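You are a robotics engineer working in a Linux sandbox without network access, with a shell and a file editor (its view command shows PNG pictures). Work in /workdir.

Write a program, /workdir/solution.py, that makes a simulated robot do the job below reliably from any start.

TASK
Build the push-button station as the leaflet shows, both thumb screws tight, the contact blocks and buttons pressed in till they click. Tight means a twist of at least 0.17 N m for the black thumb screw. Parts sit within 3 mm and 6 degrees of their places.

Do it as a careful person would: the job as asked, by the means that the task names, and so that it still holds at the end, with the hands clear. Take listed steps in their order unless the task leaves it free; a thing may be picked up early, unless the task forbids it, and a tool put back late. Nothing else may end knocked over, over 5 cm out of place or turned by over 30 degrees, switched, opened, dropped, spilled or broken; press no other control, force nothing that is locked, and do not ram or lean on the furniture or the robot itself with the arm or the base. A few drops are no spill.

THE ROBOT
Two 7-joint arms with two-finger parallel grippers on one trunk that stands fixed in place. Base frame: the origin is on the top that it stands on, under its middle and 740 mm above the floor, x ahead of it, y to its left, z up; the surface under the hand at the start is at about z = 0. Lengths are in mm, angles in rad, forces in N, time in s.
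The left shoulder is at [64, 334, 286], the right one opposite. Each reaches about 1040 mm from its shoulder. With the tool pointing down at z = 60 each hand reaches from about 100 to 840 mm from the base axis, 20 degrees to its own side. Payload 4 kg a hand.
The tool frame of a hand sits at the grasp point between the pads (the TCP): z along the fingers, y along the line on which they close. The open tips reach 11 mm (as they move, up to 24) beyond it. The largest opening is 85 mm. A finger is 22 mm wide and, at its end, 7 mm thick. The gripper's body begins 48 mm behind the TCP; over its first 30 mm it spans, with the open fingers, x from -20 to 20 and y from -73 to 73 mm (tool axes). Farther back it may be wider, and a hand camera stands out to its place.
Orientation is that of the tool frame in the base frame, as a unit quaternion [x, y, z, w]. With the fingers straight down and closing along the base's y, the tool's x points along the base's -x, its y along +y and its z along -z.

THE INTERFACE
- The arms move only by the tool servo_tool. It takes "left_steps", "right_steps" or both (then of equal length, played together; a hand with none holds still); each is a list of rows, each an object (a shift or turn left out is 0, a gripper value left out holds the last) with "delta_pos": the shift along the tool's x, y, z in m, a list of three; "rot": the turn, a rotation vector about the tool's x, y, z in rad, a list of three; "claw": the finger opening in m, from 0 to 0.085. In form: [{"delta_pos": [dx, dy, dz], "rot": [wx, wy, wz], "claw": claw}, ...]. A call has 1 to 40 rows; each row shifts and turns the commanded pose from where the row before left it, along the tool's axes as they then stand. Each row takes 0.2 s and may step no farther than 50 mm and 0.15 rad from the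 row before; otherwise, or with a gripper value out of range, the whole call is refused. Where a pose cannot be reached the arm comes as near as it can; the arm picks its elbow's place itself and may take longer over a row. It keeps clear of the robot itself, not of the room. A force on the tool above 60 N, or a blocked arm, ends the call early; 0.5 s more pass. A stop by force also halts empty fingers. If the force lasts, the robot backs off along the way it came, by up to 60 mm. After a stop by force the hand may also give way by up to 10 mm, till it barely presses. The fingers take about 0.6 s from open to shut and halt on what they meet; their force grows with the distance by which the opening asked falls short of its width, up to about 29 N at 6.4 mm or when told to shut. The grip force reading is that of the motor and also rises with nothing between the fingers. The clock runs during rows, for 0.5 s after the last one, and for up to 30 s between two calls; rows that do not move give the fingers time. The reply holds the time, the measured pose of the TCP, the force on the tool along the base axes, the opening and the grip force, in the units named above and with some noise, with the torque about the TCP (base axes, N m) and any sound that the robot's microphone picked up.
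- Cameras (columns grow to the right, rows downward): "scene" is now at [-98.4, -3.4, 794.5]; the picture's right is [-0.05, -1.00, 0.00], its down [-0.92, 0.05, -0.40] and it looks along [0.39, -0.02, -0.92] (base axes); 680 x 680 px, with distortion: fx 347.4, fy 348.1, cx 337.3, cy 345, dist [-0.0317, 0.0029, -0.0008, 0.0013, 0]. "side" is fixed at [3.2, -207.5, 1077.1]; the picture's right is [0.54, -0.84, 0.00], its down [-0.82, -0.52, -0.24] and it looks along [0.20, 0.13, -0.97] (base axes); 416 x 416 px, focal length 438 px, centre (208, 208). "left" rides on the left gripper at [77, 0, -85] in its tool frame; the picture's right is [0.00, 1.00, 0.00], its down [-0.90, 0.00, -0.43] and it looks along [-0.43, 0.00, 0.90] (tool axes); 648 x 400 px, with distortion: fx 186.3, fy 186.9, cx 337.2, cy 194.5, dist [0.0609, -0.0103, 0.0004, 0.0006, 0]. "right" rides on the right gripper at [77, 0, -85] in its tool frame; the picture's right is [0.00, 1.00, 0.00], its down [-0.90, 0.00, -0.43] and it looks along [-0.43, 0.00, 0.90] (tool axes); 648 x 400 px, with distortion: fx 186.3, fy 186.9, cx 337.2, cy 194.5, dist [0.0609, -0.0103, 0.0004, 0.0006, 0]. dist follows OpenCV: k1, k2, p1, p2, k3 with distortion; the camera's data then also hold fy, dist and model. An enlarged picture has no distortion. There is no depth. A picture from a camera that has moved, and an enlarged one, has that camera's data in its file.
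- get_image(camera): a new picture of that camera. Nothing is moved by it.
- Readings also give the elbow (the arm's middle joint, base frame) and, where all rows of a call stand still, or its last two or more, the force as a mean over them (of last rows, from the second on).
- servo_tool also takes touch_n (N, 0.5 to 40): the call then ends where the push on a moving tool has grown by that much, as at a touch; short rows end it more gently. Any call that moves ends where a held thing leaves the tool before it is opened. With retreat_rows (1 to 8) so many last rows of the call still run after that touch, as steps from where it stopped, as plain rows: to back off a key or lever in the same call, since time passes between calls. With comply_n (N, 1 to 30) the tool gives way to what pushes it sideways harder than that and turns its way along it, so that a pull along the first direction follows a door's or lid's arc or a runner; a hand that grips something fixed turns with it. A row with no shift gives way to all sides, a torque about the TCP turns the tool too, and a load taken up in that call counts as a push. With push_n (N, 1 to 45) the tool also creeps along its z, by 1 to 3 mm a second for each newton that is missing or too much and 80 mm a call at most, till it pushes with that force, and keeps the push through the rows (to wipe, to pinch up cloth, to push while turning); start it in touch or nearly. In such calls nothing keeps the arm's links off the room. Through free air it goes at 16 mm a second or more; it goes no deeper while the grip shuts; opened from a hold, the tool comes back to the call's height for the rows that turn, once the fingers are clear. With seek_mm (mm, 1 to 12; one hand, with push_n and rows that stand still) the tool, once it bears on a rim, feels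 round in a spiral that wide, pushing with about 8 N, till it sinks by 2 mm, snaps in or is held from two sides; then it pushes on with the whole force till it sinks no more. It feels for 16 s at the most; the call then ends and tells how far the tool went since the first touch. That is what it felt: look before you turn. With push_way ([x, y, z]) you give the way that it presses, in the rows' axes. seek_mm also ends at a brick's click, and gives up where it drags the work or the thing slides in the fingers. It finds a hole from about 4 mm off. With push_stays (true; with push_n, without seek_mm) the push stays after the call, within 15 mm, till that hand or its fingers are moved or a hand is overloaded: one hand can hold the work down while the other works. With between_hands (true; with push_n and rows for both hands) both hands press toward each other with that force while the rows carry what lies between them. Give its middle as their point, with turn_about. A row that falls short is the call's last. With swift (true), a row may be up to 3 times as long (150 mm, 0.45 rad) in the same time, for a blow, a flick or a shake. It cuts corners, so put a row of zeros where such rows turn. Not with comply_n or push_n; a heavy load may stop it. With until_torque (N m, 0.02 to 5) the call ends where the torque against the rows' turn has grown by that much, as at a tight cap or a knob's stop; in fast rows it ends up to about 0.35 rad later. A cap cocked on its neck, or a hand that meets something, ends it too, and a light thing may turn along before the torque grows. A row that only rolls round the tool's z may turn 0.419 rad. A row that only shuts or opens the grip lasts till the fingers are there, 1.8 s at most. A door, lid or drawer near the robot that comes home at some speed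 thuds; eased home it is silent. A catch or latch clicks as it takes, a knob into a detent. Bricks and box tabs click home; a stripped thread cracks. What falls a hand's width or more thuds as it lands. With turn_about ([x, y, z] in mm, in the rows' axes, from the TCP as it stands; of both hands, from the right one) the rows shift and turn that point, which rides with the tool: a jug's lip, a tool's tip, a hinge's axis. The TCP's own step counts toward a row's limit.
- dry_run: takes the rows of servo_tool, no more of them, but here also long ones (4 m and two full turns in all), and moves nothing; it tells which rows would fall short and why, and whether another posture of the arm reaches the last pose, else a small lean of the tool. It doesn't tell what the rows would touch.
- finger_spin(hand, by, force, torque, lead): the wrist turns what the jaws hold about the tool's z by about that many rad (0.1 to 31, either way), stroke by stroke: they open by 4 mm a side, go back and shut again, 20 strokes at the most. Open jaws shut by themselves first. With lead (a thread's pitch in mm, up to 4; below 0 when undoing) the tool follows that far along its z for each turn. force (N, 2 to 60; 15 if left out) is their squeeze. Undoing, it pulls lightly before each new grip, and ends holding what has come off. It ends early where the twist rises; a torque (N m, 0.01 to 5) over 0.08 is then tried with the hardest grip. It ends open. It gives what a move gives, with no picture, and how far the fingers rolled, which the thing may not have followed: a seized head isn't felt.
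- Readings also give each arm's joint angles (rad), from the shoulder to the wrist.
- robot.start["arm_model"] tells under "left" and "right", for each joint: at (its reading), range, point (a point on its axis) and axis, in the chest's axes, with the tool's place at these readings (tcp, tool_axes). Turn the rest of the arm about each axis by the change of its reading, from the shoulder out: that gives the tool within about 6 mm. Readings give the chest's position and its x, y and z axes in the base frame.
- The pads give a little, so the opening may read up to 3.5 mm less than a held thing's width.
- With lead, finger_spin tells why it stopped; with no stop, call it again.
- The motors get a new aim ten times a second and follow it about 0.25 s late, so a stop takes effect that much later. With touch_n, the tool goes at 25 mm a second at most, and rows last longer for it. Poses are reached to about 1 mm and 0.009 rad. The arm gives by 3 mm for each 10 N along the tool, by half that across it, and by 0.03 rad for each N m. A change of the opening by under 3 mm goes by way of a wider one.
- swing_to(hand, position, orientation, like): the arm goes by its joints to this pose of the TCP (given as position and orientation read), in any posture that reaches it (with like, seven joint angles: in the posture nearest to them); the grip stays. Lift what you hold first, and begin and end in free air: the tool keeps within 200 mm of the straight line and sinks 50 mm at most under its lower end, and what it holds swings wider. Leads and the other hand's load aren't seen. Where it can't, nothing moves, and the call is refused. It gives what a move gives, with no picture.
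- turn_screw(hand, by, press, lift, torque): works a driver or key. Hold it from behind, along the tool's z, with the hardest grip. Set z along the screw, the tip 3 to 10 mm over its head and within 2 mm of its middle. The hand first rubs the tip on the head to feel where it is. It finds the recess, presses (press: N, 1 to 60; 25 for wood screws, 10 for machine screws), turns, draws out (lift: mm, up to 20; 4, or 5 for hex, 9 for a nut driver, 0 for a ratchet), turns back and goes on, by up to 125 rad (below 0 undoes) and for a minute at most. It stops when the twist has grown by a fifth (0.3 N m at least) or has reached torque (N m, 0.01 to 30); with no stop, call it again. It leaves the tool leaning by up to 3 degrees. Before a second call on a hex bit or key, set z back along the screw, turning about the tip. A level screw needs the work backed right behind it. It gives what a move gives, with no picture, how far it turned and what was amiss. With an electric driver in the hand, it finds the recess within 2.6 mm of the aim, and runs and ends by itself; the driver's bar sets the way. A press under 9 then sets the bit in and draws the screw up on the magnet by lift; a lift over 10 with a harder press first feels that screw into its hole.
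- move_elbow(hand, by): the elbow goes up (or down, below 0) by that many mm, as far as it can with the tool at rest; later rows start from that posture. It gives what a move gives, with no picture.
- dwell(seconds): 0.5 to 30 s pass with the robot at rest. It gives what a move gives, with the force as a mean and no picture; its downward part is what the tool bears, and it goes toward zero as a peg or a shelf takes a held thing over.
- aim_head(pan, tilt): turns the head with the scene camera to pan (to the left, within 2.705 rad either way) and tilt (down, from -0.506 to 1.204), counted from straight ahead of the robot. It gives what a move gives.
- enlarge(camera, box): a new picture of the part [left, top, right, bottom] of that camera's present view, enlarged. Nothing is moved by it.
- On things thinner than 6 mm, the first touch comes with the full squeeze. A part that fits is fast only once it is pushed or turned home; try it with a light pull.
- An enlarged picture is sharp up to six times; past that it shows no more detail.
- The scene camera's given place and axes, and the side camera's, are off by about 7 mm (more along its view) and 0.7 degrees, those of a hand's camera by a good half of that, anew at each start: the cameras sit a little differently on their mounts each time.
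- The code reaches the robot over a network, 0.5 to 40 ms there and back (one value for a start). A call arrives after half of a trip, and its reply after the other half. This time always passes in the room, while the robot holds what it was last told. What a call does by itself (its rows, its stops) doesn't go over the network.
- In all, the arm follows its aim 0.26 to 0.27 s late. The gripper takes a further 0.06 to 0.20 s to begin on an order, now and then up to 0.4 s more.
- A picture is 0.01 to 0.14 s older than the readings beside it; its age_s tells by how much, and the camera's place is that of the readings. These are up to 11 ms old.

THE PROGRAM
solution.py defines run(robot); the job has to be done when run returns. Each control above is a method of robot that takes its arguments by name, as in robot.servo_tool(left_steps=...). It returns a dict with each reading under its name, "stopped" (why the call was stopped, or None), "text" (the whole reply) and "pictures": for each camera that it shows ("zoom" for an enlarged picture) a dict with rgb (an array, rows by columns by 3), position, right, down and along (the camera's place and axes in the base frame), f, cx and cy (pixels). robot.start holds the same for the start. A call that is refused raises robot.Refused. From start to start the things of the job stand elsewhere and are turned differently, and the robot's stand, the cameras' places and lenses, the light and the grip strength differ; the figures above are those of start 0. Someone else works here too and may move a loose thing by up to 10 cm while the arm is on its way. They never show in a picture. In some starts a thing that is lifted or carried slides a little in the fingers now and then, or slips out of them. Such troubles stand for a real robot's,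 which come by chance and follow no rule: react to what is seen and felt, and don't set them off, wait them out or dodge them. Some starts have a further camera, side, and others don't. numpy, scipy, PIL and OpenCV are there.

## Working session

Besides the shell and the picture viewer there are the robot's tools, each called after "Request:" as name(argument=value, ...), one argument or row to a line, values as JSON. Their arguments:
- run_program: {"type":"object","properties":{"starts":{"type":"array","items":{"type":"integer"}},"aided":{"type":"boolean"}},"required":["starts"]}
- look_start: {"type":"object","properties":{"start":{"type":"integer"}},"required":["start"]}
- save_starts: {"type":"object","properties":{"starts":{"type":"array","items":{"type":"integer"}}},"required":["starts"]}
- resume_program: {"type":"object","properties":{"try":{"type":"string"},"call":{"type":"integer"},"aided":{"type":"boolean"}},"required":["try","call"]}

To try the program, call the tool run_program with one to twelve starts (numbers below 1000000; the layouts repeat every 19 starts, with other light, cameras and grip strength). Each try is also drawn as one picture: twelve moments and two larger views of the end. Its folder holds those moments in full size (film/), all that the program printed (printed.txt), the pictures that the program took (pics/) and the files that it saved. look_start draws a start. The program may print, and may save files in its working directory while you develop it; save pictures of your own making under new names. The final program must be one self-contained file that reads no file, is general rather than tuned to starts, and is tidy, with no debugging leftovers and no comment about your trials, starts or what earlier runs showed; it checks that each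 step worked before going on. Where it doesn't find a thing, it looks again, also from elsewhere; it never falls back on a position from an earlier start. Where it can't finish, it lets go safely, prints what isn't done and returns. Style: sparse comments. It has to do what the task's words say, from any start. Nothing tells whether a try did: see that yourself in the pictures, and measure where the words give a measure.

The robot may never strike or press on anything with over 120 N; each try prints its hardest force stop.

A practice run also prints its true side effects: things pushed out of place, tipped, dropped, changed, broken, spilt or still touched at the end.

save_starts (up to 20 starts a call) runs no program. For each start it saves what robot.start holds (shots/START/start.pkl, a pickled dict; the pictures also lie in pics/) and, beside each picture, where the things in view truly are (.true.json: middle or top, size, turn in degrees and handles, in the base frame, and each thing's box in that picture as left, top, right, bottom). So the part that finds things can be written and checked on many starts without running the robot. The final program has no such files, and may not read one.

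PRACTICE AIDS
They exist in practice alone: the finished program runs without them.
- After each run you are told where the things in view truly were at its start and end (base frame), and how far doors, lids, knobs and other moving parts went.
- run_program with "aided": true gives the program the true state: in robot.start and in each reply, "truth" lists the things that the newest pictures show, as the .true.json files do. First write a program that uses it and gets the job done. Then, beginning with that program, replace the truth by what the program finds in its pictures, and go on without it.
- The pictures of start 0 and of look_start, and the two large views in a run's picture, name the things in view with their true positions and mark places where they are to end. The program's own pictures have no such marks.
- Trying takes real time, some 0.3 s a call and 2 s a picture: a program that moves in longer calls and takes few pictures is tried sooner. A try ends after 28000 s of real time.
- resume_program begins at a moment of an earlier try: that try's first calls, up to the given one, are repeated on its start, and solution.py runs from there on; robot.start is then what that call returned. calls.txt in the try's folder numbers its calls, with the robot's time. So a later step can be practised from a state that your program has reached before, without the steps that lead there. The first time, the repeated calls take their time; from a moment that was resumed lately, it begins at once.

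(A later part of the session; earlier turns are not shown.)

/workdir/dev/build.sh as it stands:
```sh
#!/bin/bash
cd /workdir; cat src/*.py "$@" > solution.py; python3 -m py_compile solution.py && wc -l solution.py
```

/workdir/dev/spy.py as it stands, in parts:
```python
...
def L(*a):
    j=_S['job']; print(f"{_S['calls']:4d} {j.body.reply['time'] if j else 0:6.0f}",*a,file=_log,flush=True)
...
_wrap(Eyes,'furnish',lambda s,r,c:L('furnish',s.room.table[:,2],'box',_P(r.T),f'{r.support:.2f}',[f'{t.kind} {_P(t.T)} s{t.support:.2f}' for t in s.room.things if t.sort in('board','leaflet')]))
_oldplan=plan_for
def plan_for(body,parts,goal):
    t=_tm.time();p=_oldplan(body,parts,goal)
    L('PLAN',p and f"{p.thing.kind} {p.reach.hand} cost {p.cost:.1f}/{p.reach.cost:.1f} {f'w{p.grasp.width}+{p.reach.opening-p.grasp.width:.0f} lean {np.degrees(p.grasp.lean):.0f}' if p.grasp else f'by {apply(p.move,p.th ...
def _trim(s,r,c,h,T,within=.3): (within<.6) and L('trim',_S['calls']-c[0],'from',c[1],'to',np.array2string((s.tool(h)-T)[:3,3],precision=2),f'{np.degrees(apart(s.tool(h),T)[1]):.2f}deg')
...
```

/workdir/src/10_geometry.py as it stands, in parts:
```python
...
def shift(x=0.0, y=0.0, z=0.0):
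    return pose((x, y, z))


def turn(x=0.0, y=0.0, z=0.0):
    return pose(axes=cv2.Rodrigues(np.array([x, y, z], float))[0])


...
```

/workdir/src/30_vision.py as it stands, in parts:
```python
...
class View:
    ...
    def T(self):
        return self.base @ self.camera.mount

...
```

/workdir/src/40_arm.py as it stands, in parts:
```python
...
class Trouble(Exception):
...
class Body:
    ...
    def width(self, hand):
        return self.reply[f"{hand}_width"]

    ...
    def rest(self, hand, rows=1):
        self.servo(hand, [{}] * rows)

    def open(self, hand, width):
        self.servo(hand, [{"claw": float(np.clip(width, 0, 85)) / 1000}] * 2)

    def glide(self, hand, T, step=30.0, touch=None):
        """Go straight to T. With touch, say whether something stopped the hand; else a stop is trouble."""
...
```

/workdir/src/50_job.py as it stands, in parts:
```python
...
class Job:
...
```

```bash
cd /workdir && cat > dev/sab.py <<'EOF'

# ---- development: drop parts on purpose over the station, to practise recovery
_rng=np.random.default_rng(int(_tm.time()*1e6)%2**32);_dropped=set()
_lower=Job.lower
def _sab(s,hand,slot,above):
    if slot.sort in DROP and slot.name not in _dropped and _rng.random()<DROP[slot.sort]:
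        _dropped.add(slot.name);b=s.body
        off=s.eyes.box.T[:3,:3]@[_rng.uniform(-22,22),_rng.uniform(-5,12),_rng.uniform(4,45)]
        b.glide(hand,shift(z=off[2])@b.aim[hand])
        b.glide(hand,shift(*off[:2])@b.aim[hand]@turn(z=_rng.uniform(-.5,.5) if slot.sort!='cover' else 0,y=_rng.uniform(-.3,.3)))
        L('SABOTAGE',slot.name,off)
        b.open(hand,b.width(hand)+14);b.rest(hand,4);b.open(hand,0)
        raise Trouble('dropped on purpose')
    return _lower(s,hand,slot,above)
Job.lower=_sab
_steps=leaflet_steps
def leaflet_steps(): return _steps()[:LAST]
TRIES=10
EOF
cat > dev/x1.py <<'EOF'
DROP={'block':1.0};LAST=3
EOF
sed -i "s/{f'w{p.grasp.width}+{p.reach.opening-p.grasp.width:.0f} lean {np.degrees(p.grasp.lean):.0f}' if p.grasp/{f'w{p.grasp.width:.1f}+{p.reach.opening-p.grasp.width:.0f} lean {np.degrees(getattr(p.grasp,chr(108)+chr(101)+chr(97)+chr(110),np.nan)):.0f}' if p.grasp/" dev/spy.py
python - <<'EOF'
p='/workdir/dev/spy.py';s=open(p).read()
s=s.replace("getattr(p.grasp,chr(108)+chr(101)+chr(97)+chr(110),np.nan)","_lean(p.grasp)").replace("_oldplan=plan_for","_lean=lambda g:getattr(g,'lean',np.nan)\n_oldplan=plan_for")
open(p,'w').write(s)
EOF
dev/build.sh dev/spy.py dev/x1.py dev/sab.py && python -c "import solution"
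```

```text
2480 solution.py
```

Request:
run_program(
  starts=[207,196,197,198,200,202],
)

```text
start 207: the program ran to its end; ended at 1046 s after 589 calls; force stops 0; side effects: none; picture: runs/026_start207/film.png
truly, at the start (base frame, mm): station box middle [265.0, -104.0, 25.0], turned 99.0 degrees; station cover middle [371.0, 235.0, 15.0], turned -95.0 degrees; green legend plate middle [225.0, -348.0, 22.0], turned -93.0 degrees; red legend plate middle [222.0, -415.0, 22.0], turned -93.0 degrees; blue legend plate middle [228.0, -280.0, 22.0], turned -93.0 degrees; green contact block middle [217.0, 302.0, 17.0], turned -99.0 degrees; red contact block middle [123.0, -239.0, 17.0], turned -3.0 degrees; green contact block middle [123.0, -169.0, 17.0], turned -91.0 degrees; black thumb screw middle [266.0, 68.0, 26.0], turned 6.0 degrees; black thumb screw middle [386.0, -45.0, 16.0], turned 176.0 degrees; green push button middle [363.0, -513.0, 17.0], turned -151.0 degrees; red push button middle [160.0, -61.0, 25.0], turned -171.0 degrees; blue push button middle [140.0, -455.0, 17.0], turned 57.0 degrees; button station leaflet middle [556.0, -91.0, 133.0], turned -92.0 degrees; button board middle [279.0, -350.0, 16.0], turned -93.0 degrees; contact board middle [269.0, 150.0, 13.0], turned -90.0 degrees
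truly, at the end (base frame, mm): station box middle [265.0, -104.0, 25.0], turned 99.0 degrees; station cover middle [371.0, 235.0, 15.0], turned -95.0 degrees; green legend plate middle [225.0, -348.0, 22.0], turned -93.0 degrees; red legend plate middle [222.0, -415.0, 22.0], turned -93.0 degrees; blue legend plate middle [228.0, -280.0, 22.0], turned -93.0 degrees; green contact block middle [277.0, -151.0, 25.0], turned -81.0 degrees; red contact block middle [270.0, -103.0, 25.0], turned -81.0 degrees; green contact block middle [254.0, -54.0, 26.0], turned 46.0 degrees; black thumb screw middle [266.0, 68.0, 26.0], turned 6.0 degrees; black thumb screw middle [386.0, -45.0, 16.0], turned 176.0 degrees; green push button middle [363.0, -513.0, 17.0], turned -151.0 degrees; red push button middle [525.0, 374.0, 25.0], turned -97.0 degrees; blue push button middle [140.0, -455.0, 17.0], turned 57.0 degrees
94 ['left green block'] advance: Trouble('dropped on purpose')
209 ['middle red block'] advance: Trouble('dropped on purpose')
471 ['right green block'] advance: Trouble('dropped on purpose')
Not done: right green block

start 196: the program ran to its end; ended at 2525 s after 981 calls; force stops 0; side effects: none; picture: runs/026_start196/film.png
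truly, at the start (base frame, mm): station box middle [311.0, -11.0, 25.0], turned -92.0 degrees; station cover middle [344.0, 420.0, 13.0], turned 120.0 degrees; green legend plate middle [250.0, -250.0, 22.0], turned -92.0 degrees; red legend plate middle [248.0, -318.0, 22.0], turned -92.0 degrees; blue legend plate middle [253.0, -182.0, 22.0], turned -92.0 degrees; green contact block middle [171.0, -18.0, 17.0], turned 153.0 degrees; red contact block middle [211.0, 96.0, 17.0], turned -65.0 degrees; green contact block middle [417.0, 209.0, 27.0], turned -66.0 degrees; black thumb screw middle [193.0, 224.0, 16.0], turned 177.0 degrees; black thumb screw middle [399.0, 97.0, 16.0], turned 31.0 degrees; green push button middle [395.0, -345.0, 27.0], turned -7.0 degrees; red push button middle [147.0, -120.0, 25.0], turned 58.0 degrees; blue push button middle [209.0, -398.0, 17.0], turned -95.0 degrees; button station leaflet middle [577.0, 91.0, 133.0], turned -87.0 degrees; button board middle [304.0, -252.0, 16.0], turned -92.0 degrees; contact board middle [319.0, 250.0, 13.0], turned -90.0 degrees
truly, at the end (base frame, mm): station box middle [311.0, -10.0, 25.0], turned -91.0 degrees; station cover middle [344.0, 420.0, 13.0], turned 120.0 degrees; green legend plate middle [250.0, -250.0, 22.0], turned -92.0 degrees; red legend plate middle [248.0, -318.0, 22.0], turned -92.0 degrees; blue legend plate middle [253.0, -182.0, 22.0], turned -92.0 degrees; green contact block middle [307.0, 38.0, 25.0], turned -91.0 degrees; red contact block middle [306.0, -10.0, 25.0], turned 89.0 degrees; green contact block middle [308.0, -53.0, 26.0], turned 63.0 degrees; black thumb screw middle [193.0, 224.0, 16.0], turned 177.0 degrees; black thumb screw middle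 [399.0, 97.0, 16.0], turned 31.0 degrees; green push button middle [395.0, -345.0, 27.0], turned -7.0 degrees; red push button middle [147.0, -120.0, 25.0], turned 58.0 degrees; blue push button middle [209.0, -398.0, 17.0], turned -95.0 degrees
93 ['left green block'] advance: Trouble('dropped on purpose')
247 ['middle red block'] advance: Trouble("the red block doesn't lie as it did")
290 ['middle red block'] advance: Trouble('dropped on purpose')
353 ['middle red block'] advance: Trouble('the red block sits strangely in the fingers')
517 ['right green block'] advance: Trouble('dropped on purpose')
590 ['right green block'] advance: Trouble('there is no way to take the green block')
660 ['right green block'] advance: Trouble('there is no way to take the green block')
731 ['right green block'] advance: Trouble('there is no way to take the green block')
804 ['right green block'] advance: Trouble('there is no way to take the green block')
881 ['right green block'] advance: Trouble('there is no way to take the green block')
Not done: right green block

start 197: the program ran to its end; ended at 945 s after 508 calls; force stops 0; side effects: none; picture: runs/026_start197/film.png
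truly, at the start (base frame, mm): station box middle [297.0, -8.0, 25.0], turned -90.0 degrees; station cover middle [342.0, 328.0, 17.0], turned 73.0 degrees; green legend plate middle [268.0, -281.0, 22.0], turned -86.0 degrees; red legend plate middle [273.0, -349.0, 22.0], turned -86.0 degrees; blue legend plate middle [263.0, -214.0, 22.0], turned -86.0 degrees; green contact block middle [186.0, -43.0, 17.0], turned -122.0 degrees; red contact block middle [205.0, 15.0, 17.0], turned -167.0 degrees; green contact block middle [186.0, 326.0, 17.0], turned -125.0 degrees; black thumb screw middle [253.0, 215.0, 26.0], turned 101.0 degrees; black thumb screw middle [448.0, 277.0, 16.0], turned 0.0 degrees; green push button middle [404.0, -51.0, 17.0], turned 129.0 degrees; red push button middle [381.0, -371.0, 35.0], turned -60.0 degrees; blue push button middle [328.0, -265.0, 27.0], turned 115.0 degrees; button station leaflet middle [582.0, 24.0, 133.0], turned -81.0 degrees; button board middle [321.0, -278.0, 16.0], turned -86.0 degrees; contact board middle [319.0, 250.0, 13.0], turned -90.0 degrees
truly, at the end (base frame, mm): station box middle [298.0, -7.0, 25.0], turned -90.0 degrees; station cover middle [342.0, 328.0, 17.0], turned 73.0 degrees; green legend plate middle [268.0, -281.0, 22.0], turned -86.0 degrees; red legend plate middle [273.0, -349.0, 22.0], turned -86.0 degrees; blue legend plate middle [263.0, -214.0, 22.0], turned -86.0 degrees; green contact block middle [292.0, 40.0, 25.0], turned -90.0 degrees; red contact block middle [293.0, -7.0, 26.0], turned -90.0 degrees; green contact block middle [296.0, -50.0, 26.0], turned -131.0 degrees; black thumb screw middle [253.0, 215.0, 26.0], turned 101.0 degrees; black thumb screw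 middle [448.0, 277.0, 16.0], turned 0.0 degrees; green push button middle [404.0, -51.0, 17.0], turned 129.0 degrees; red push button middle [381.0, -371.0, 35.0], turned -60.0 degrees; blue push button middle [328.0, -265.0, 27.0], turned 115.0 degrees
84 ['left green block'] advance: Trouble('dropped on purpose')
222 ['middle red block'] advance: Trouble('dropped on purpose')
284 ['right green block'] advance: Trouble("the green block doesn't lie as it did")
373 ['right green block'] advance: Trouble('dropped on purpose')
Not done: right green block

start 198: the program ran to its end; ended at 1562 s after 760 calls; force stops 0; side effects: none; picture: runs/026_start198/film.png
truly, at the start (base frame, mm): station box middle [241.0, 46.0, 25.0], turned 25.0 degrees; station cover middle [381.0, 452.0, 14.0], turned 98.0 degrees; green legend plate middle [312.0, -178.0, 22.0], turned -93.0 degrees; red legend plate middle [309.0, -246.0, 22.0], turned -93.0 degrees; blue legend plate middle [316.0, -110.0, 22.0], turned -93.0 degrees; green contact block middle [270.0, 467.0, 17.0], turned -2.0 degrees; red contact block middle [159.0, 315.0, 17.0], turned -22.0 degrees; green contact block middle [441.0, 115.0, 17.0], turned -111.0 degrees; black thumb screw middle [235.0, 191.0, 26.0], turned 80.0 degrees; black thumb screw middle [296.0, 311.0, 26.0], turned -42.0 degrees; green push button middle [399.0, -13.0, 17.0], turned 50.0 degrees; red push button middle [245.0, -373.0, 25.0], turned 173.0 degrees; blue push button middle [178.0, -226.0, 17.0], turned -59.0 degrees; button board middle [366.0, -180.0, 16.0], turned -93.0 degrees; button station leaflet middle [609.0, 63.0, 133.0], turned -90.0 degrees; contact board middle [334.0, 296.0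, 13.0], turned -91.0 degrees
truly, at the end (base frame, mm): station box middle [240.0, 46.0, 25.0], turned 25.0 degrees; station cover middle [381.0, 452.0, 14.0], turned 98.0 degrees; green legend plate middle [312.0, -178.0, 22.0], turned -93.0 degrees; red legend plate middle [309.0, -246.0, 22.0], turned -93.0 degrees; blue legend plate middle [316.0, -110.0, 22.0], turned -93.0 degrees; green contact block middle [282.0, 66.0, 26.0], turned 138.0 degrees; red contact block middle [242.0, 41.0, 25.0], turned -155.0 degrees; green contact block middle [199.0, 21.0, 25.0], turned -155.0 degrees; black thumb screw middle [235.0, 191.0, 26.0], turned 80.0 degrees; black thumb screw middle [296.0, 311.0, 26.0], turned -42.0 degrees; green push button middle [399.0, -13.0, 17.0], turned 50.0 degrees; red push button middle [245.0, -373.0, 25.0], turned 173.0 degrees; blue push button middle [178.0, -226.0, 17.0], turned -59.0 degrees
91 ['left green block'] advance: Trouble('dropped on purpose')
268 ['middle red block'] advance: Trouble('dropped on purpose')
334 ['middle red block'] advance: Trouble('there is no way to take the red block')
399 ['middle red block'] advance: Trouble('there is no way to take the red block')
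588 ['right green block'] advance: Trouble('dropped on purpose')
Not done: right green block

start 200: the program ran to its end; ended at 1152 s after 644 calls; force stops 0; side effects: none; picture: runs/026_start200/film.png
truly, at the start (base frame, mm): station box middle [304.0, -60.0, 25.0], turned -90.0 degrees; station cover middle [407.0, 172.0, 17.0], turned 78.0 degrees; green legend plate middle [266.0, -310.0, 22.0], turned -90.0 degrees; red legend plate middle [266.0, -378.0, 22.0], turned -90.0 degrees; blue legend plate middle [266.0, -242.0, 22.0], turned -90.0 degrees; green contact block middle [395.0, -75.0, 17.0], turned 95.0 degrees; red contact block middle [287.0, 309.0, 27.0], turned 28.0 degrees; green contact block middle [193.0, 174.0, 11.0], turned -16.0 degrees; black thumb screw middle [206.0, 217.0, 16.0], turned 59.0 degrees; black thumb screw middle [178.0, 63.0, 16.0], turned -134.0 degrees; green push button middle [228.0, -441.0, 17.0], turned -154.0 degrees; red push button middle [166.0, -314.0, 25.0], turned -77.0 degrees; blue push button middle [198.0, -69.0, 17.0], turned -154.0 degrees; contact board middle [323.0, 203.0, 13.0], turned -89.0 degrees; button station leaflet middle [604.0, -79.0, 133.0], turned -89.0 degrees; button board middle [319.0, -310.0, 16.0], turned -90.0 degrees
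truly, at the end (base frame, mm): station box middle [304.0, -60.0, 25.0], turned -90.0 degrees; station cover middle [407.0, 172.0, 17.0], turned 78.0 degrees; green legend plate middle [266.0, -310.0, 22.0], turned -90.0 degrees; red legend plate middle [266.0, -378.0, 22.0], turned -90.0 degrees; blue legend plate middle [266.0, -242.0, 22.0], turned -90.0 degrees; green contact block middle [299.0, -12.0, 25.0], turned 90.0 degrees; red contact block middle [299.0, -60.0, 25.0], turned 90.0 degrees; green contact block middle [297.0, -110.0, 28.0], turned 11.0 degrees; black thumb screw middle [548.0, 324.0, 9.0], turned -58.0 degrees; black thumb screw middle [178.0, 63.0, 16.0], turned -134.0 degrees; green push button middle [228.0, -441.0, 17.0], turned -154.0 degrees; red push button middle [166.0, -314.0, 25.0], turned -77.0 degrees; blue push button middle [198.0, -69.0, 17.0], turned -154.0 degrees
86 ['left green block'] advance: Trouble('dropped on purpose')
268 ['middle red block'] advance: Trouble('dropped on purpose')
524 ['right green block'] advance: Trouble('dropped on purpose')
Not done: right green block

start 202: the program ran to its end; ended at 1537 s after 857 calls; force stops 0; side effects: none; picture: runs/026_start202/film.png
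truly, at the start (base frame, mm): station box middle [335.0, -44.0, 25.0], turned -18.0 degrees; station cover middle [380.0, 226.0, 17.0], turned -84.0 degrees; green legend plate middle [244.0, -305.0, 22.0], turned -89.0 degrees; red legend plate middle [246.0, -373.0, 22.0], turned -89.0 degrees; blue legend plate middle [243.0, -237.0, 22.0], turned -89.0 degrees; green contact block middle [283.0, 257.0, 27.0], turned -8.0 degrees; red contact block middle [176.0, 139.0, 17.0], turned -22.0 degrees; green contact block middle [178.0, 193.0, 17.0], turned 13.0 degrees; black thumb screw middle [248.0, 154.0, 26.0], turned -7.0 degrees; black thumb screw middle [219.0, 346.0, 16.0], turned 123.0 degrees; green push button middle [303.0, -181.0, 17.0], turned -80.0 degrees; red push button middle [311.0, -449.0, 25.0], turned 17.0 degrees; blue push button middle [446.0, -349.0, 17.0], turned 20.0 degrees; button station leaflet middle [597.0, -12.0, 133.0], turned -95.0 degrees; contact board middle [319.0, 200.0, 13.0], turned -90.0 degrees; button board middle [298.0, -304.0, 16.0], turned -89.0 degrees
truly, at the end (base frame, mm): station box middle [336.0, -44.0, 25.0], turned -18.0 degrees; station cover middle [380.0, 226.0, 17.0], turned -84.0 degrees; green legend plate middle [244.0, -305.0, 22.0], turned -89.0 degrees; red legend plate middle [246.0, -373.0, 22.0], turned -89.0 degrees; blue legend plate middle [243.0, -237.0, 22.0], turned -89.0 degrees; green contact block middle [551.0, 324.0, 11.0], turned 2.0 degrees; red contact block middle [548.0, -424.0, 11.0], turned -44.0 degrees; green contact block middle [288.0, -34.0, 25.0], turned -18.0 degrees; black thumb screw middle [248.0, 154.0, 26.0], turned -7.0 degrees; black thumb screw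 middle [219.0, 346.0, 16.0], turned 123.0 degrees; green push button middle [303.0, -181.0, 17.0], turned -80.0 degrees; red push button middle [311.0, -449.0, 25.0], turned 17.0 degrees; blue push button middle [446.0, -349.0, 17.0], turned 20.0 degrees
92 ['left green block'] advance: Trouble('dropped on purpose')
229 ['middle red block'] advance: Trouble('dropped on purpose')
269 ['middle red block'] advance: Trouble('the fingers missed the red block')
376 ['middle red block'] advance: Trouble('there is no way to take the red block')
462 ['middle red block'] advance: Trouble('there is no way to take the red block')
539 ['middle red block'] advance: Trouble('there is no way to take the red block')
619 ['middle red block'] advance: Trouble('there is no way to take the red block')
696 ['middle red block'] advance: Trouble('there is no way to take the red block')
767 ['middle red block'] advance: Trouble('there is no way to take the red block')
845 ['middle red block'] advance: Trouble('there is no way to take the red block')
Not done: middle red block, right green block
```

```bash
cd /workdir && cat dev/lg.sh; grep -E "PLAN|SABOT|TROUBLE|refresh|adopt|push|in_hand" runs/026_start207/log.txt | awk '$1>=90' | cut -c1-190 | head -120
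```

```text
#!/bin/bash
# lg.sh RUN from to : log lines between two call numbers
awk -v a=$2 -v b=$3 '$1+0>=a && $1+0<=b' /workdir/runs/$1*/log.txt | grep -v -E "${4:-trim |adopt .* no }" | cut -c1-${5:-210}
  91    192 SABOTAGE left green block [ 0.6  2.3 12.1]
  94    196 TROUBLE dropped on purpose [0.0, 85.1]
 101    205 adopt scene v43 TAKEN green block [ 269.  -122.    21.2] t59 s0.81 c740 sc1012
 106    214 PLAN green block left cost 2.7/0.2 w36.5+22 lean nan slant 0 aside at [ 269.  -122.    21.2] 2.3s
 110    228 refresh v48 False green block [ 260.2 -129.6   18.8] t94 s0.38 c725 sc329 moved [0. 0. 0.]
 112    228 adopt left v50 TAKEN green block [ 258.7 -129.5   14.5] t92 s0.52 c642 sc470
 113    228 refresh v51 True green block [ 261.4 -124.9   19.7] t72 s0.57 c964 sc727 moved [2.6 4.6 5.1]
 113    228 PLAN green block left cost 3.0/0.5 w36.8+22 lean nan slant 0 aside at [ 261.4 -124.9   19.7] 3.9s
 117    234 refresh v53 False green block [ 261.3 -128.5   16.5] t93 s0.44 c913 sc511 moved [0. 0. 0.]
 119    234 adopt left v55 no green block [ 261.7 -125.6   19.2] t77 s0.40 c873 sc467
 120    234 adopt left v56 no green block [287.9  -0.1  19.6] t162 s0.38 c-31 sc-7
 120    234 PLAN green block right cost 1.6/0.0 w21.9+22 lean 0 slant 0 fit at [216.8 302.5  16.6] 0.3s
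 125    248 refresh v58 True green block [216.9 302.4  16.6] t0 s0.97 c632 sc1595 moved [ 0.1 -0.1 -0. ]
 126    248 refresh v59 True cover [370.2 237.7  26.5] t22 s0.99 c1058 sc2652 moved [-1.6  2.  15.3]
 126    248 PLAN green block right cost 0.8/0.0 w21.9+22 lean 0 slant 0 fit at [216.9 302.4  16.6] 0.3s
 139    261 in_hand v61 True change [0.  0.1 0.1] [ 0.3 -0.1 -0. ] vs nominal [0.  0.1 0.3] [ 0.3  0.1 -0. ] ['0.94/661', '0.95/676'] w 22.0
 143    267 in_hand v62 True change [-0.  -0.   0.1] [ 0.1  0.1 -0. ] vs nominal [-0.   0.1  0.4] [ 0.4  0.2 -0.1] ['0.94/634', '0.95/667'] w 22.0
 152    278 push 8  [-48.5  -4.9  11.6] t0.0 y0.1 F [-0.  -2.3  6.5] w 22.0 
 153    280 push 20  [-48.3  -4.8   9.4] t0.4 y0.1 F [-0.8 -5.1 17.6] w 22.0 
 154    282 push 1  [-48.1  -4.8  10.8] t0.1 y0.1 F [ 0.5 -2.4  3.4] w 22.0 
 155    284 push 1  [-48.4  -4.9  10.4] t0.1 y0.1 F [-0.1 -0.7  0.7] w 22.0 
 173    309 push 12  [-48.3  -5.1  65.6] t0.3 y0.1 F [-1.3  2.9 10.2] w 0.0 heard: snap
 174    311 push 1  [-48.2  -5.   65.6] t0.3 y0.1 F [-0.   0.3  1.9] w 0.0 
 178    313 PLAN red block left cost 3.0/0.9 w21.9+22 lean -15 slant 15 fit at [ 122.9 -239.4   16.7] 1.0s
 182    325 adopt left v70 no screw [ 194.7 -261.1   28.5] t58 s0.22 c-13 sc7
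 183    325 refresh v71 True red block [ 123.2 -239.1   16.7] t0 s0.98 c798 sc1704 moved [ 0.3  0.3 -0. ]
 183    325 PLAN red block left cost 2.4/0.9 w21.9+22 lean -15 slant 15 fit at [ 123.2 -239.1   16.7] 0.2s
 198    341 in_hand v73 True change [-0.3 -0.1 -0. ] [-0.4 -0.3  0. ] vs nominal [-0.  -0.1  0.2] [-0.4 -0.1  0. ] ['0.93/887', '0.93/896'] w 21.9
 202    355 in_hand v74 True change [ 0.3  0.1 -0.2] [-0.2 -0.5 -0.2] vs nominal [ 0.3 -0.  -0. ] [-0.5 -0.6 -0.2] ['0.93/561', '0.88/571'] w 21.9
 206    359 SABOTAGE middle red block [ 4.9 -9.8 35.9]
 209    363 TROUBLE dropped on purpose [0.0, 26.1]
 214    370 adopt scene v77 TAKEN green block [ 271.2 -122.4   19. ] t48 s0.77 c564 sc852
 215    370 adopt scene v78 TAKEN red block [133.7 -93.1  19.1] t89 s0.87 c735 sc1179
 220    380 PLAN green block left cost 0.7/0.0 by [-3.1 19.8  0. ] 0 slant 0 drag at [ 271.2 -122.4   19. ] 15.6s
 224    402 refresh v83 True green block [ 267.9 -124.6   23.3] t71 s0.86 c896 sc1086 moved [-3.3 -2.1  4.3]
 224    402 PLAN green block left cost 0.8/0.0 by [-4.6 29.6  0. ] 0 slant 0 drag at [ 267.9 -124.6   23.3] 15.5s
 231    423 push 6  [-21.3   0.1  66.1] t0.2 y-0.1 F [-0.7  1.   5.5] w 0.1 
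 232    430 push 6  [ 6.3  0.4 60.8] t0.6 y-0.1 F [ 0.9 -1.3  5.6] w 0.1 
 233    432 push 1  [ 9.   0.4 60.9] t0.1 y-0.1 F [ 0.3 -0.2  1.8] w 0.1 
 238    434 refresh v86 True green block [ 262.2 -104.7   27. ] t89 s0.82 c479 sc852 moved [-1.  -9.8  3.7]
 238    434 PLAN green block left cost 2.8/1.1 w33.8+6 lean nan slant 0 aside at [ 262.2 -104.7   27. ] 1.9s
 242    444 refresh v88 True green block [ 258.7 -106.3   25.5] t95 s0.88 c991 sc1407 moved [-3.5 -1.6 -1.5]
 242    444 PLAN green block left cost 3.5/0.4 w34.0+14 lean nan slant 0 aside at [ 258.7 -106.3   25.5] 3.0s
 254    457 in_hand v90 True change [-6.1 -1.4  9.5] [-2.  -9.   2.8] vs nominal [-6.2 -1.4  9.6] [-2.  -9.1  2.8] ['0.43/322', '0.65/613'] w 29.0
 259    468 adopt left v92 no cover [372.9 235.9  17.5] t8 s0.64 c2625 sc2759
 260    468 adopt left v93 no green block [517.4 254.2  21.5] t109 s0.69 c249 sc408
 268    478 adopt left v95 no cover [371.5 235.6  14.9] t11 s0.65 c2229 sc2303
 269    478 refresh v96 True green block [518.5 237.   11.3] t89 s0.98 c729 sc1357 moved [ -6.1 -12.8   1.3]
 270    478 refresh v97 True cover [370.8 234.4  13.7] t10 s0.90 c7254 sc10999 moved [  0.6  -3.3 -12.8]
 270    478 PLAN red button left cost 0.8/0.0 w34.8+22 lean 7 slant 4 aside at [162.4 -61.5  24.8] 3.3s
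 274    488 refresh v99 True red button [159.9 -61.   24.6] t0 s0.78 c905 sc1430 moved [-2.5  0.5 -0.2]
 275    488 refresh v100 True red block [137.4 -95.1  15.7] t79 s0.91 c332 sc657 moved [ 3.7 -1.9 -3.4]
 275    488 PLAN red button left cost 0.1/0.0 w34.8+22 lean 0 slant 0 aside at [159.9 -61.   24.6] 2.9s
 292    508 in_hand v102 True change [-0.4 -0.2  0.2] [ 0.3 -1.  -0. ] vs nominal [ 0.  -0.2 -0. ] [ 0.3 -0.9 -0. ] ['0.82/992', '0.82/979'] w 34.8
 304    523 refresh v105 True red button [525.3 374.1  24.6] t0 s0.79 c986 sc1603 moved [-0.   0.2  0.1]
 304    523 PLAN red block right cost 4.7/0.3 w21.9+22 lean 60 slant 20 aside at [137.4 -95.1  15.7] 2.0s
 309    536 refresh v107 True red block [134.6 -93.   17.2] t90 s0.95 c543 sc1183 moved [-2.8  2.1  1.4]
 309    536 PLAN red block right cost 4.3/0.2 w21.9+22 lean 60 slant 30 aside at [134.6 -93.   17.2] 1.2s
 323    550 in_hand v109 True change [-0.3 -0.   0.3] [ 0.2 -0.3 -0.3] vs nominal [-0.4 -0.   0.2] [ 0.2 -0.4 -0.3] ['0.93/784', '0.94/794'] w 22.2
 334    572 refresh v112 True red block [175.4 425.5  16.7] t0 s0.98 c844 sc1866 moved [-0.2  0.4 -2.5]
 334    572 PLAN red block right cost 2.4/0.0 w21.9+22 lean -15 slant 15 fit at [175.4 425.5  16.7] 0.4s
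 338    588 refresh v114 True red block [175.1 425.7  16.7] t0 s0.97 c808 sc1768 moved [-0.3  0.1  0. ]
 338    588 PLAN red block right cost 1.8/0.0 w21.9+22 lean -15 slant 15 fit at [175.1 425.7  16.7] 0.3s
 350    599 in_hand v116 True change [-0.2 -0.   0.2] [ 0.  -0.6 -0.1] vs nominal [-0.  -0.  -0.1] [ 0.  -0.2 -0.1] ['0.94/1170', '0.94/1179'] w 22.0
 354    607 in_hand v117 True change [ 0.2  0.1 -0.2] [ 0.1  0.4 -0. ] vs nominal [ 0.2  0.1 -0.3] [ 0.2  0.2 -0.1] ['0.93/962', '0.90/878'] w 22.0
 366    620 push 8  [-0.  -4.6  8.3] t0.1 y179.8 F [-1.5 -0.5  5.2] w 22.0 heard: snap
 367    622 push 1  [-0.1 -4.5  8.3] t0.2 y179.7 F [-2.6 -0.1  1.8] w 22.0 
 372    626 PLAN green block left cost 9.5/0.0 w33.9+14 lean 90 slant 1 aside at [518.5 237.   11.3] 1.7s
 378    637 adopt left v122 no cover [578.3 101.2  28.4] t156 s0.40 c6216 sc3204
 379    637 refresh v123 True green block [518.1 236.9  10.9] t89 s0.91 c348 sc852 moved [-0.5 -0.1 -0.3]
 380    637 refresh v124 True cover [370.9 234.8  14.3] t10 s0.97 c5044 sc9323 moved [0.1 0.4 0.6]
 380    637 PLAN green block left cost 8.8/0.0 w33.9+14 lean 90 slant 1 aside at [518.1 236.9  10.9] 2.9s
 397    655 in_hand v126 True change [-0.4 -0.1  0.2] [ 0.2  0.6 -0.2] vs nominal [-0.2 -0.1  0.5] [ 0.2  0.7 -0.2] ['0.95/1223', '0.95/1220'] w 33.6
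 408    671 refresh v129 True green block [424.9 424.5  10.8] t89 s0.93 c876 sc1418 moved [-0.2 -1.1  0.3]
 408    671 PLAN green block left cost 5.6/0.2 w33.9+9 lean 60 slant 29 aside at [424.9 424.5  10.8] 2.1s
 412    679 refresh v131 True green block [424.9 423.9  11.3] t90 s0.94 c779 sc1451 moved [ 0.1 -0.5  0.5]
 412    679 PLAN green block left cost 5.1/0.1 w33.9+14 lean 60 slant 30 aside at [424.9 423.9  11.3] 1.4s
 430    697 in_hand v133 True change [-0.3 -0.1  0.3] [ 0.2 -0.2 -0.1] vs nominal [-0.1 -0.1  0.4] [ 0.2 -0.2 -0.1] ['0.90/910', '0.93/907'] w 34.1
 442    714 refresh v136 True green block [274.9 425.1  16.7] t0 s0.97 c1072 sc2093 moved [-0.   0.3 -0.4]
 442    714 PLAN green block left cost 2.5/0.2 w21.9+22 lean -7 slant 7 fit at [274.9 425.1  16.7] 1.3s
 447    724 refresh v138 True green block [274.7 424.7  16.6] t0 s0.97 c747 sc1684 moved [-0.2 -0.4 -0. ]
 447    724 PLAN green block left cost 2.0/0.2 w21.9+22 lean -7 slant 7 fit at [274.7 424.7  16.6] 1.1s
 460    738 in_hand v140 True change [ 0.6 -0.  -0. ] [-0.1  0.1 -0.1] vs nominal [-0.1 -0.   0.3] [-0.1  0.2 -0.1] ['0.94/1016', '0.93/1005'] w 22.1
 464    744 in_hand v141 True change [ 0.  0. -0.] [-0.1  0.2 -0.1] vs nominal [-0.1 -0.   0.3] [-0.3  0.3 -0.2] ['0.94/739', '0.95/745'] w 22.1
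 468    748 SABOTAGE right green block [ -8.8 -11.7  10.6]
 471    752 TROUBLE dropped on purpose [0.0, 34.1]
 478    762 adopt scene v144 TAKEN green block [258.8 -52.3  24.3] t76 s0.73 c1087 sc1174
 483    772 PLAN green block left cost 5.8/0.0 by [-4.8  3.5  0. ] 0 slant 0 drag at [258.8 -52.3  24.3] 20.0s
 487    792 refresh v149 True green block [253.1 -47.3  26.3] t93 s0.85 c613 sc987 moved [-5.6  5.   2. ]
 487    792 PLAN green block left cost 5.8/0.0 by [-3.5 -4.8  0. ] 0 slant 0 drag at [253.1 -47.3  26.3] 18.5s
 493    810 push 6  [58.3  2.6 60.8] t0.2 y-0.1 F [-0.6  0.9  5.6] w 0.0 
 494    817 push 6  [55.9  4.5 60.9] t0.2 y-0.1 F [0.7 2.5 5.6] w 0.0 
 495    819 push 1  [55.   5.5 61. ] t0.2 y-0.1 F [0.  0.6 1.2] w 0.0 
 500    822 refresh v152 True green block [252.1 -51.2  28.4] t94 s0.81 c725 sc949 moved [2.5 1.  2.1]
 500    822 PLAN green block left cost 5.8/0.0 by [ 0.9 -5.9  0. ] 0 slant 0 drag at [252.1 -51.2  28.4] 14.6s
 504    835 refresh v154 True green block [253.2 -54.4  33.2] t88 s0.74 c833 sc986 moved [ 1.1 -3.3  4.8]
 504    835 PLAN green block left cost 0.5/0.0 by [  6.2 -10.2   0. ] 0 slant 0 drag at [253.2 -54.4  33.2] 14.8s
 516    857 refresh v157 True green block [252.9 -54.8  34.9] t89 s0.66 c612 sc690 moved [-0.3 -0.4  1.6]
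 516    857 PLAN green block left cost 0.4/0.0 by [  6.2 -10.2   0. ] 0 slant 0 drag at [252.9 -54.8  34.9] 20.4s
 520    872 refresh v159 True green block [253.1 -53.9  32.4] t88 s0.71 c679 sc801 moved [ 0.2  0.9 -2.5]
 520    872 PLAN green block left cost 0.5/0.0 by [  6.2 -10.2   0. ] 0 slant 0 drag at [253.1 -53.9  32.4] 23.3s
 530    894 refresh v162 True green block [252.3 -51.3  28.7] t93 s0.75 c621 sc823 moved [-0.8  2.6 -3.7]
 530    894 PLAN green block left cost 5.8/0.0 by [ 0.9 -5.9  0. ] 0 slant 0 drag at [252.3 -51.3  28.7] 22.5s
 534    908 refresh v164 True green block [253.  -53.7  32.5] t88 s0.72 c832 sc944 moved [ 0.8 -2.4  3.8]
 534    908 PLAN green block left cost 0.5/0.0 by [  6.2 -10.2   0. ] 0 slant 0 drag at [253.  -53.7  32.5] 25.6s
 545    929 refresh v167 True green block [253.  -53.8  32.5] t88 s0.71 c631 sc781 moved [-0.1 -0.   0. ]
 545    929 PLAN green block left cost 0.5/0.0 by [  6.3 -10.2   0. ] 0 slant 0 drag at [253.  -53.8  32.5] 26.1s
 549    945 refresh v169 True green block [253.2 -55.5  36.3] t90 s0.68 c760 sc824 moved [ 0.3 -1.7  3.8]
 549    945 PLAN green block left cost 0.4/0.0 by [  6.3 -10.2   0. ] 0 slant 0 drag at [253.2 -55.5  36.3] 26.0s
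 559    965 refresh v172 True green block [253.1 -54.9  34.2] t90 s0.70 c571 sc691 moved [-0.1  0.6 -2.1]
 559    965 PLAN green block left cost 0.5/0.0 by [  6.3 -10.2   0. ] 0 slant 0 drag at [253.1 -54.9  34.2] 24.0s
 563    982 refresh v174 True green block [253.2 -55.9  37.1] t90 s0.70 c731 sc812 moved [ 0.1 -1.   2.9]
 563    982 PLAN green block left cost 0.4/0.0 by [  6.3 -10.2   0. ] 0 slant 0 drag at [253.2 -55.9  37.1] 18.2s
 574   1003 refresh v177 True green block [252.9 -54.3  33.3] t89 s0.68 c575 sc682 moved [-0.4  1.6 -3.8]
 574   1003 PLAN green block left cost 0.4/0.0 by [  6.3 -10.2   0. ] 0 slant 0 drag at [252.9 -54.3  33.3] 18.8s
 578   1019 refresh v179 True green block [253.1 -55.4  35.5] t90 s0.67 c699 sc764 moved [ 0.2 -1.1  2.2]
 578   1019 PLAN green block left cost 0.5/0.0 by [  6.3 -10.2   0. ] 0 slant 0 drag at [253.1 -55.4  35.5] 18.0s
 588   1040 refresh v182 True green block [252.7 -54.6  34.4] t89 s0.68 c632 sc734 moved [-0.3  0.8 -1.1]
```

```bash
cd /workdir && python dev/vw.py 026_start207 48 53 83 149 154 169 -s 0.8 -c 2
```

```text
(no output)
```

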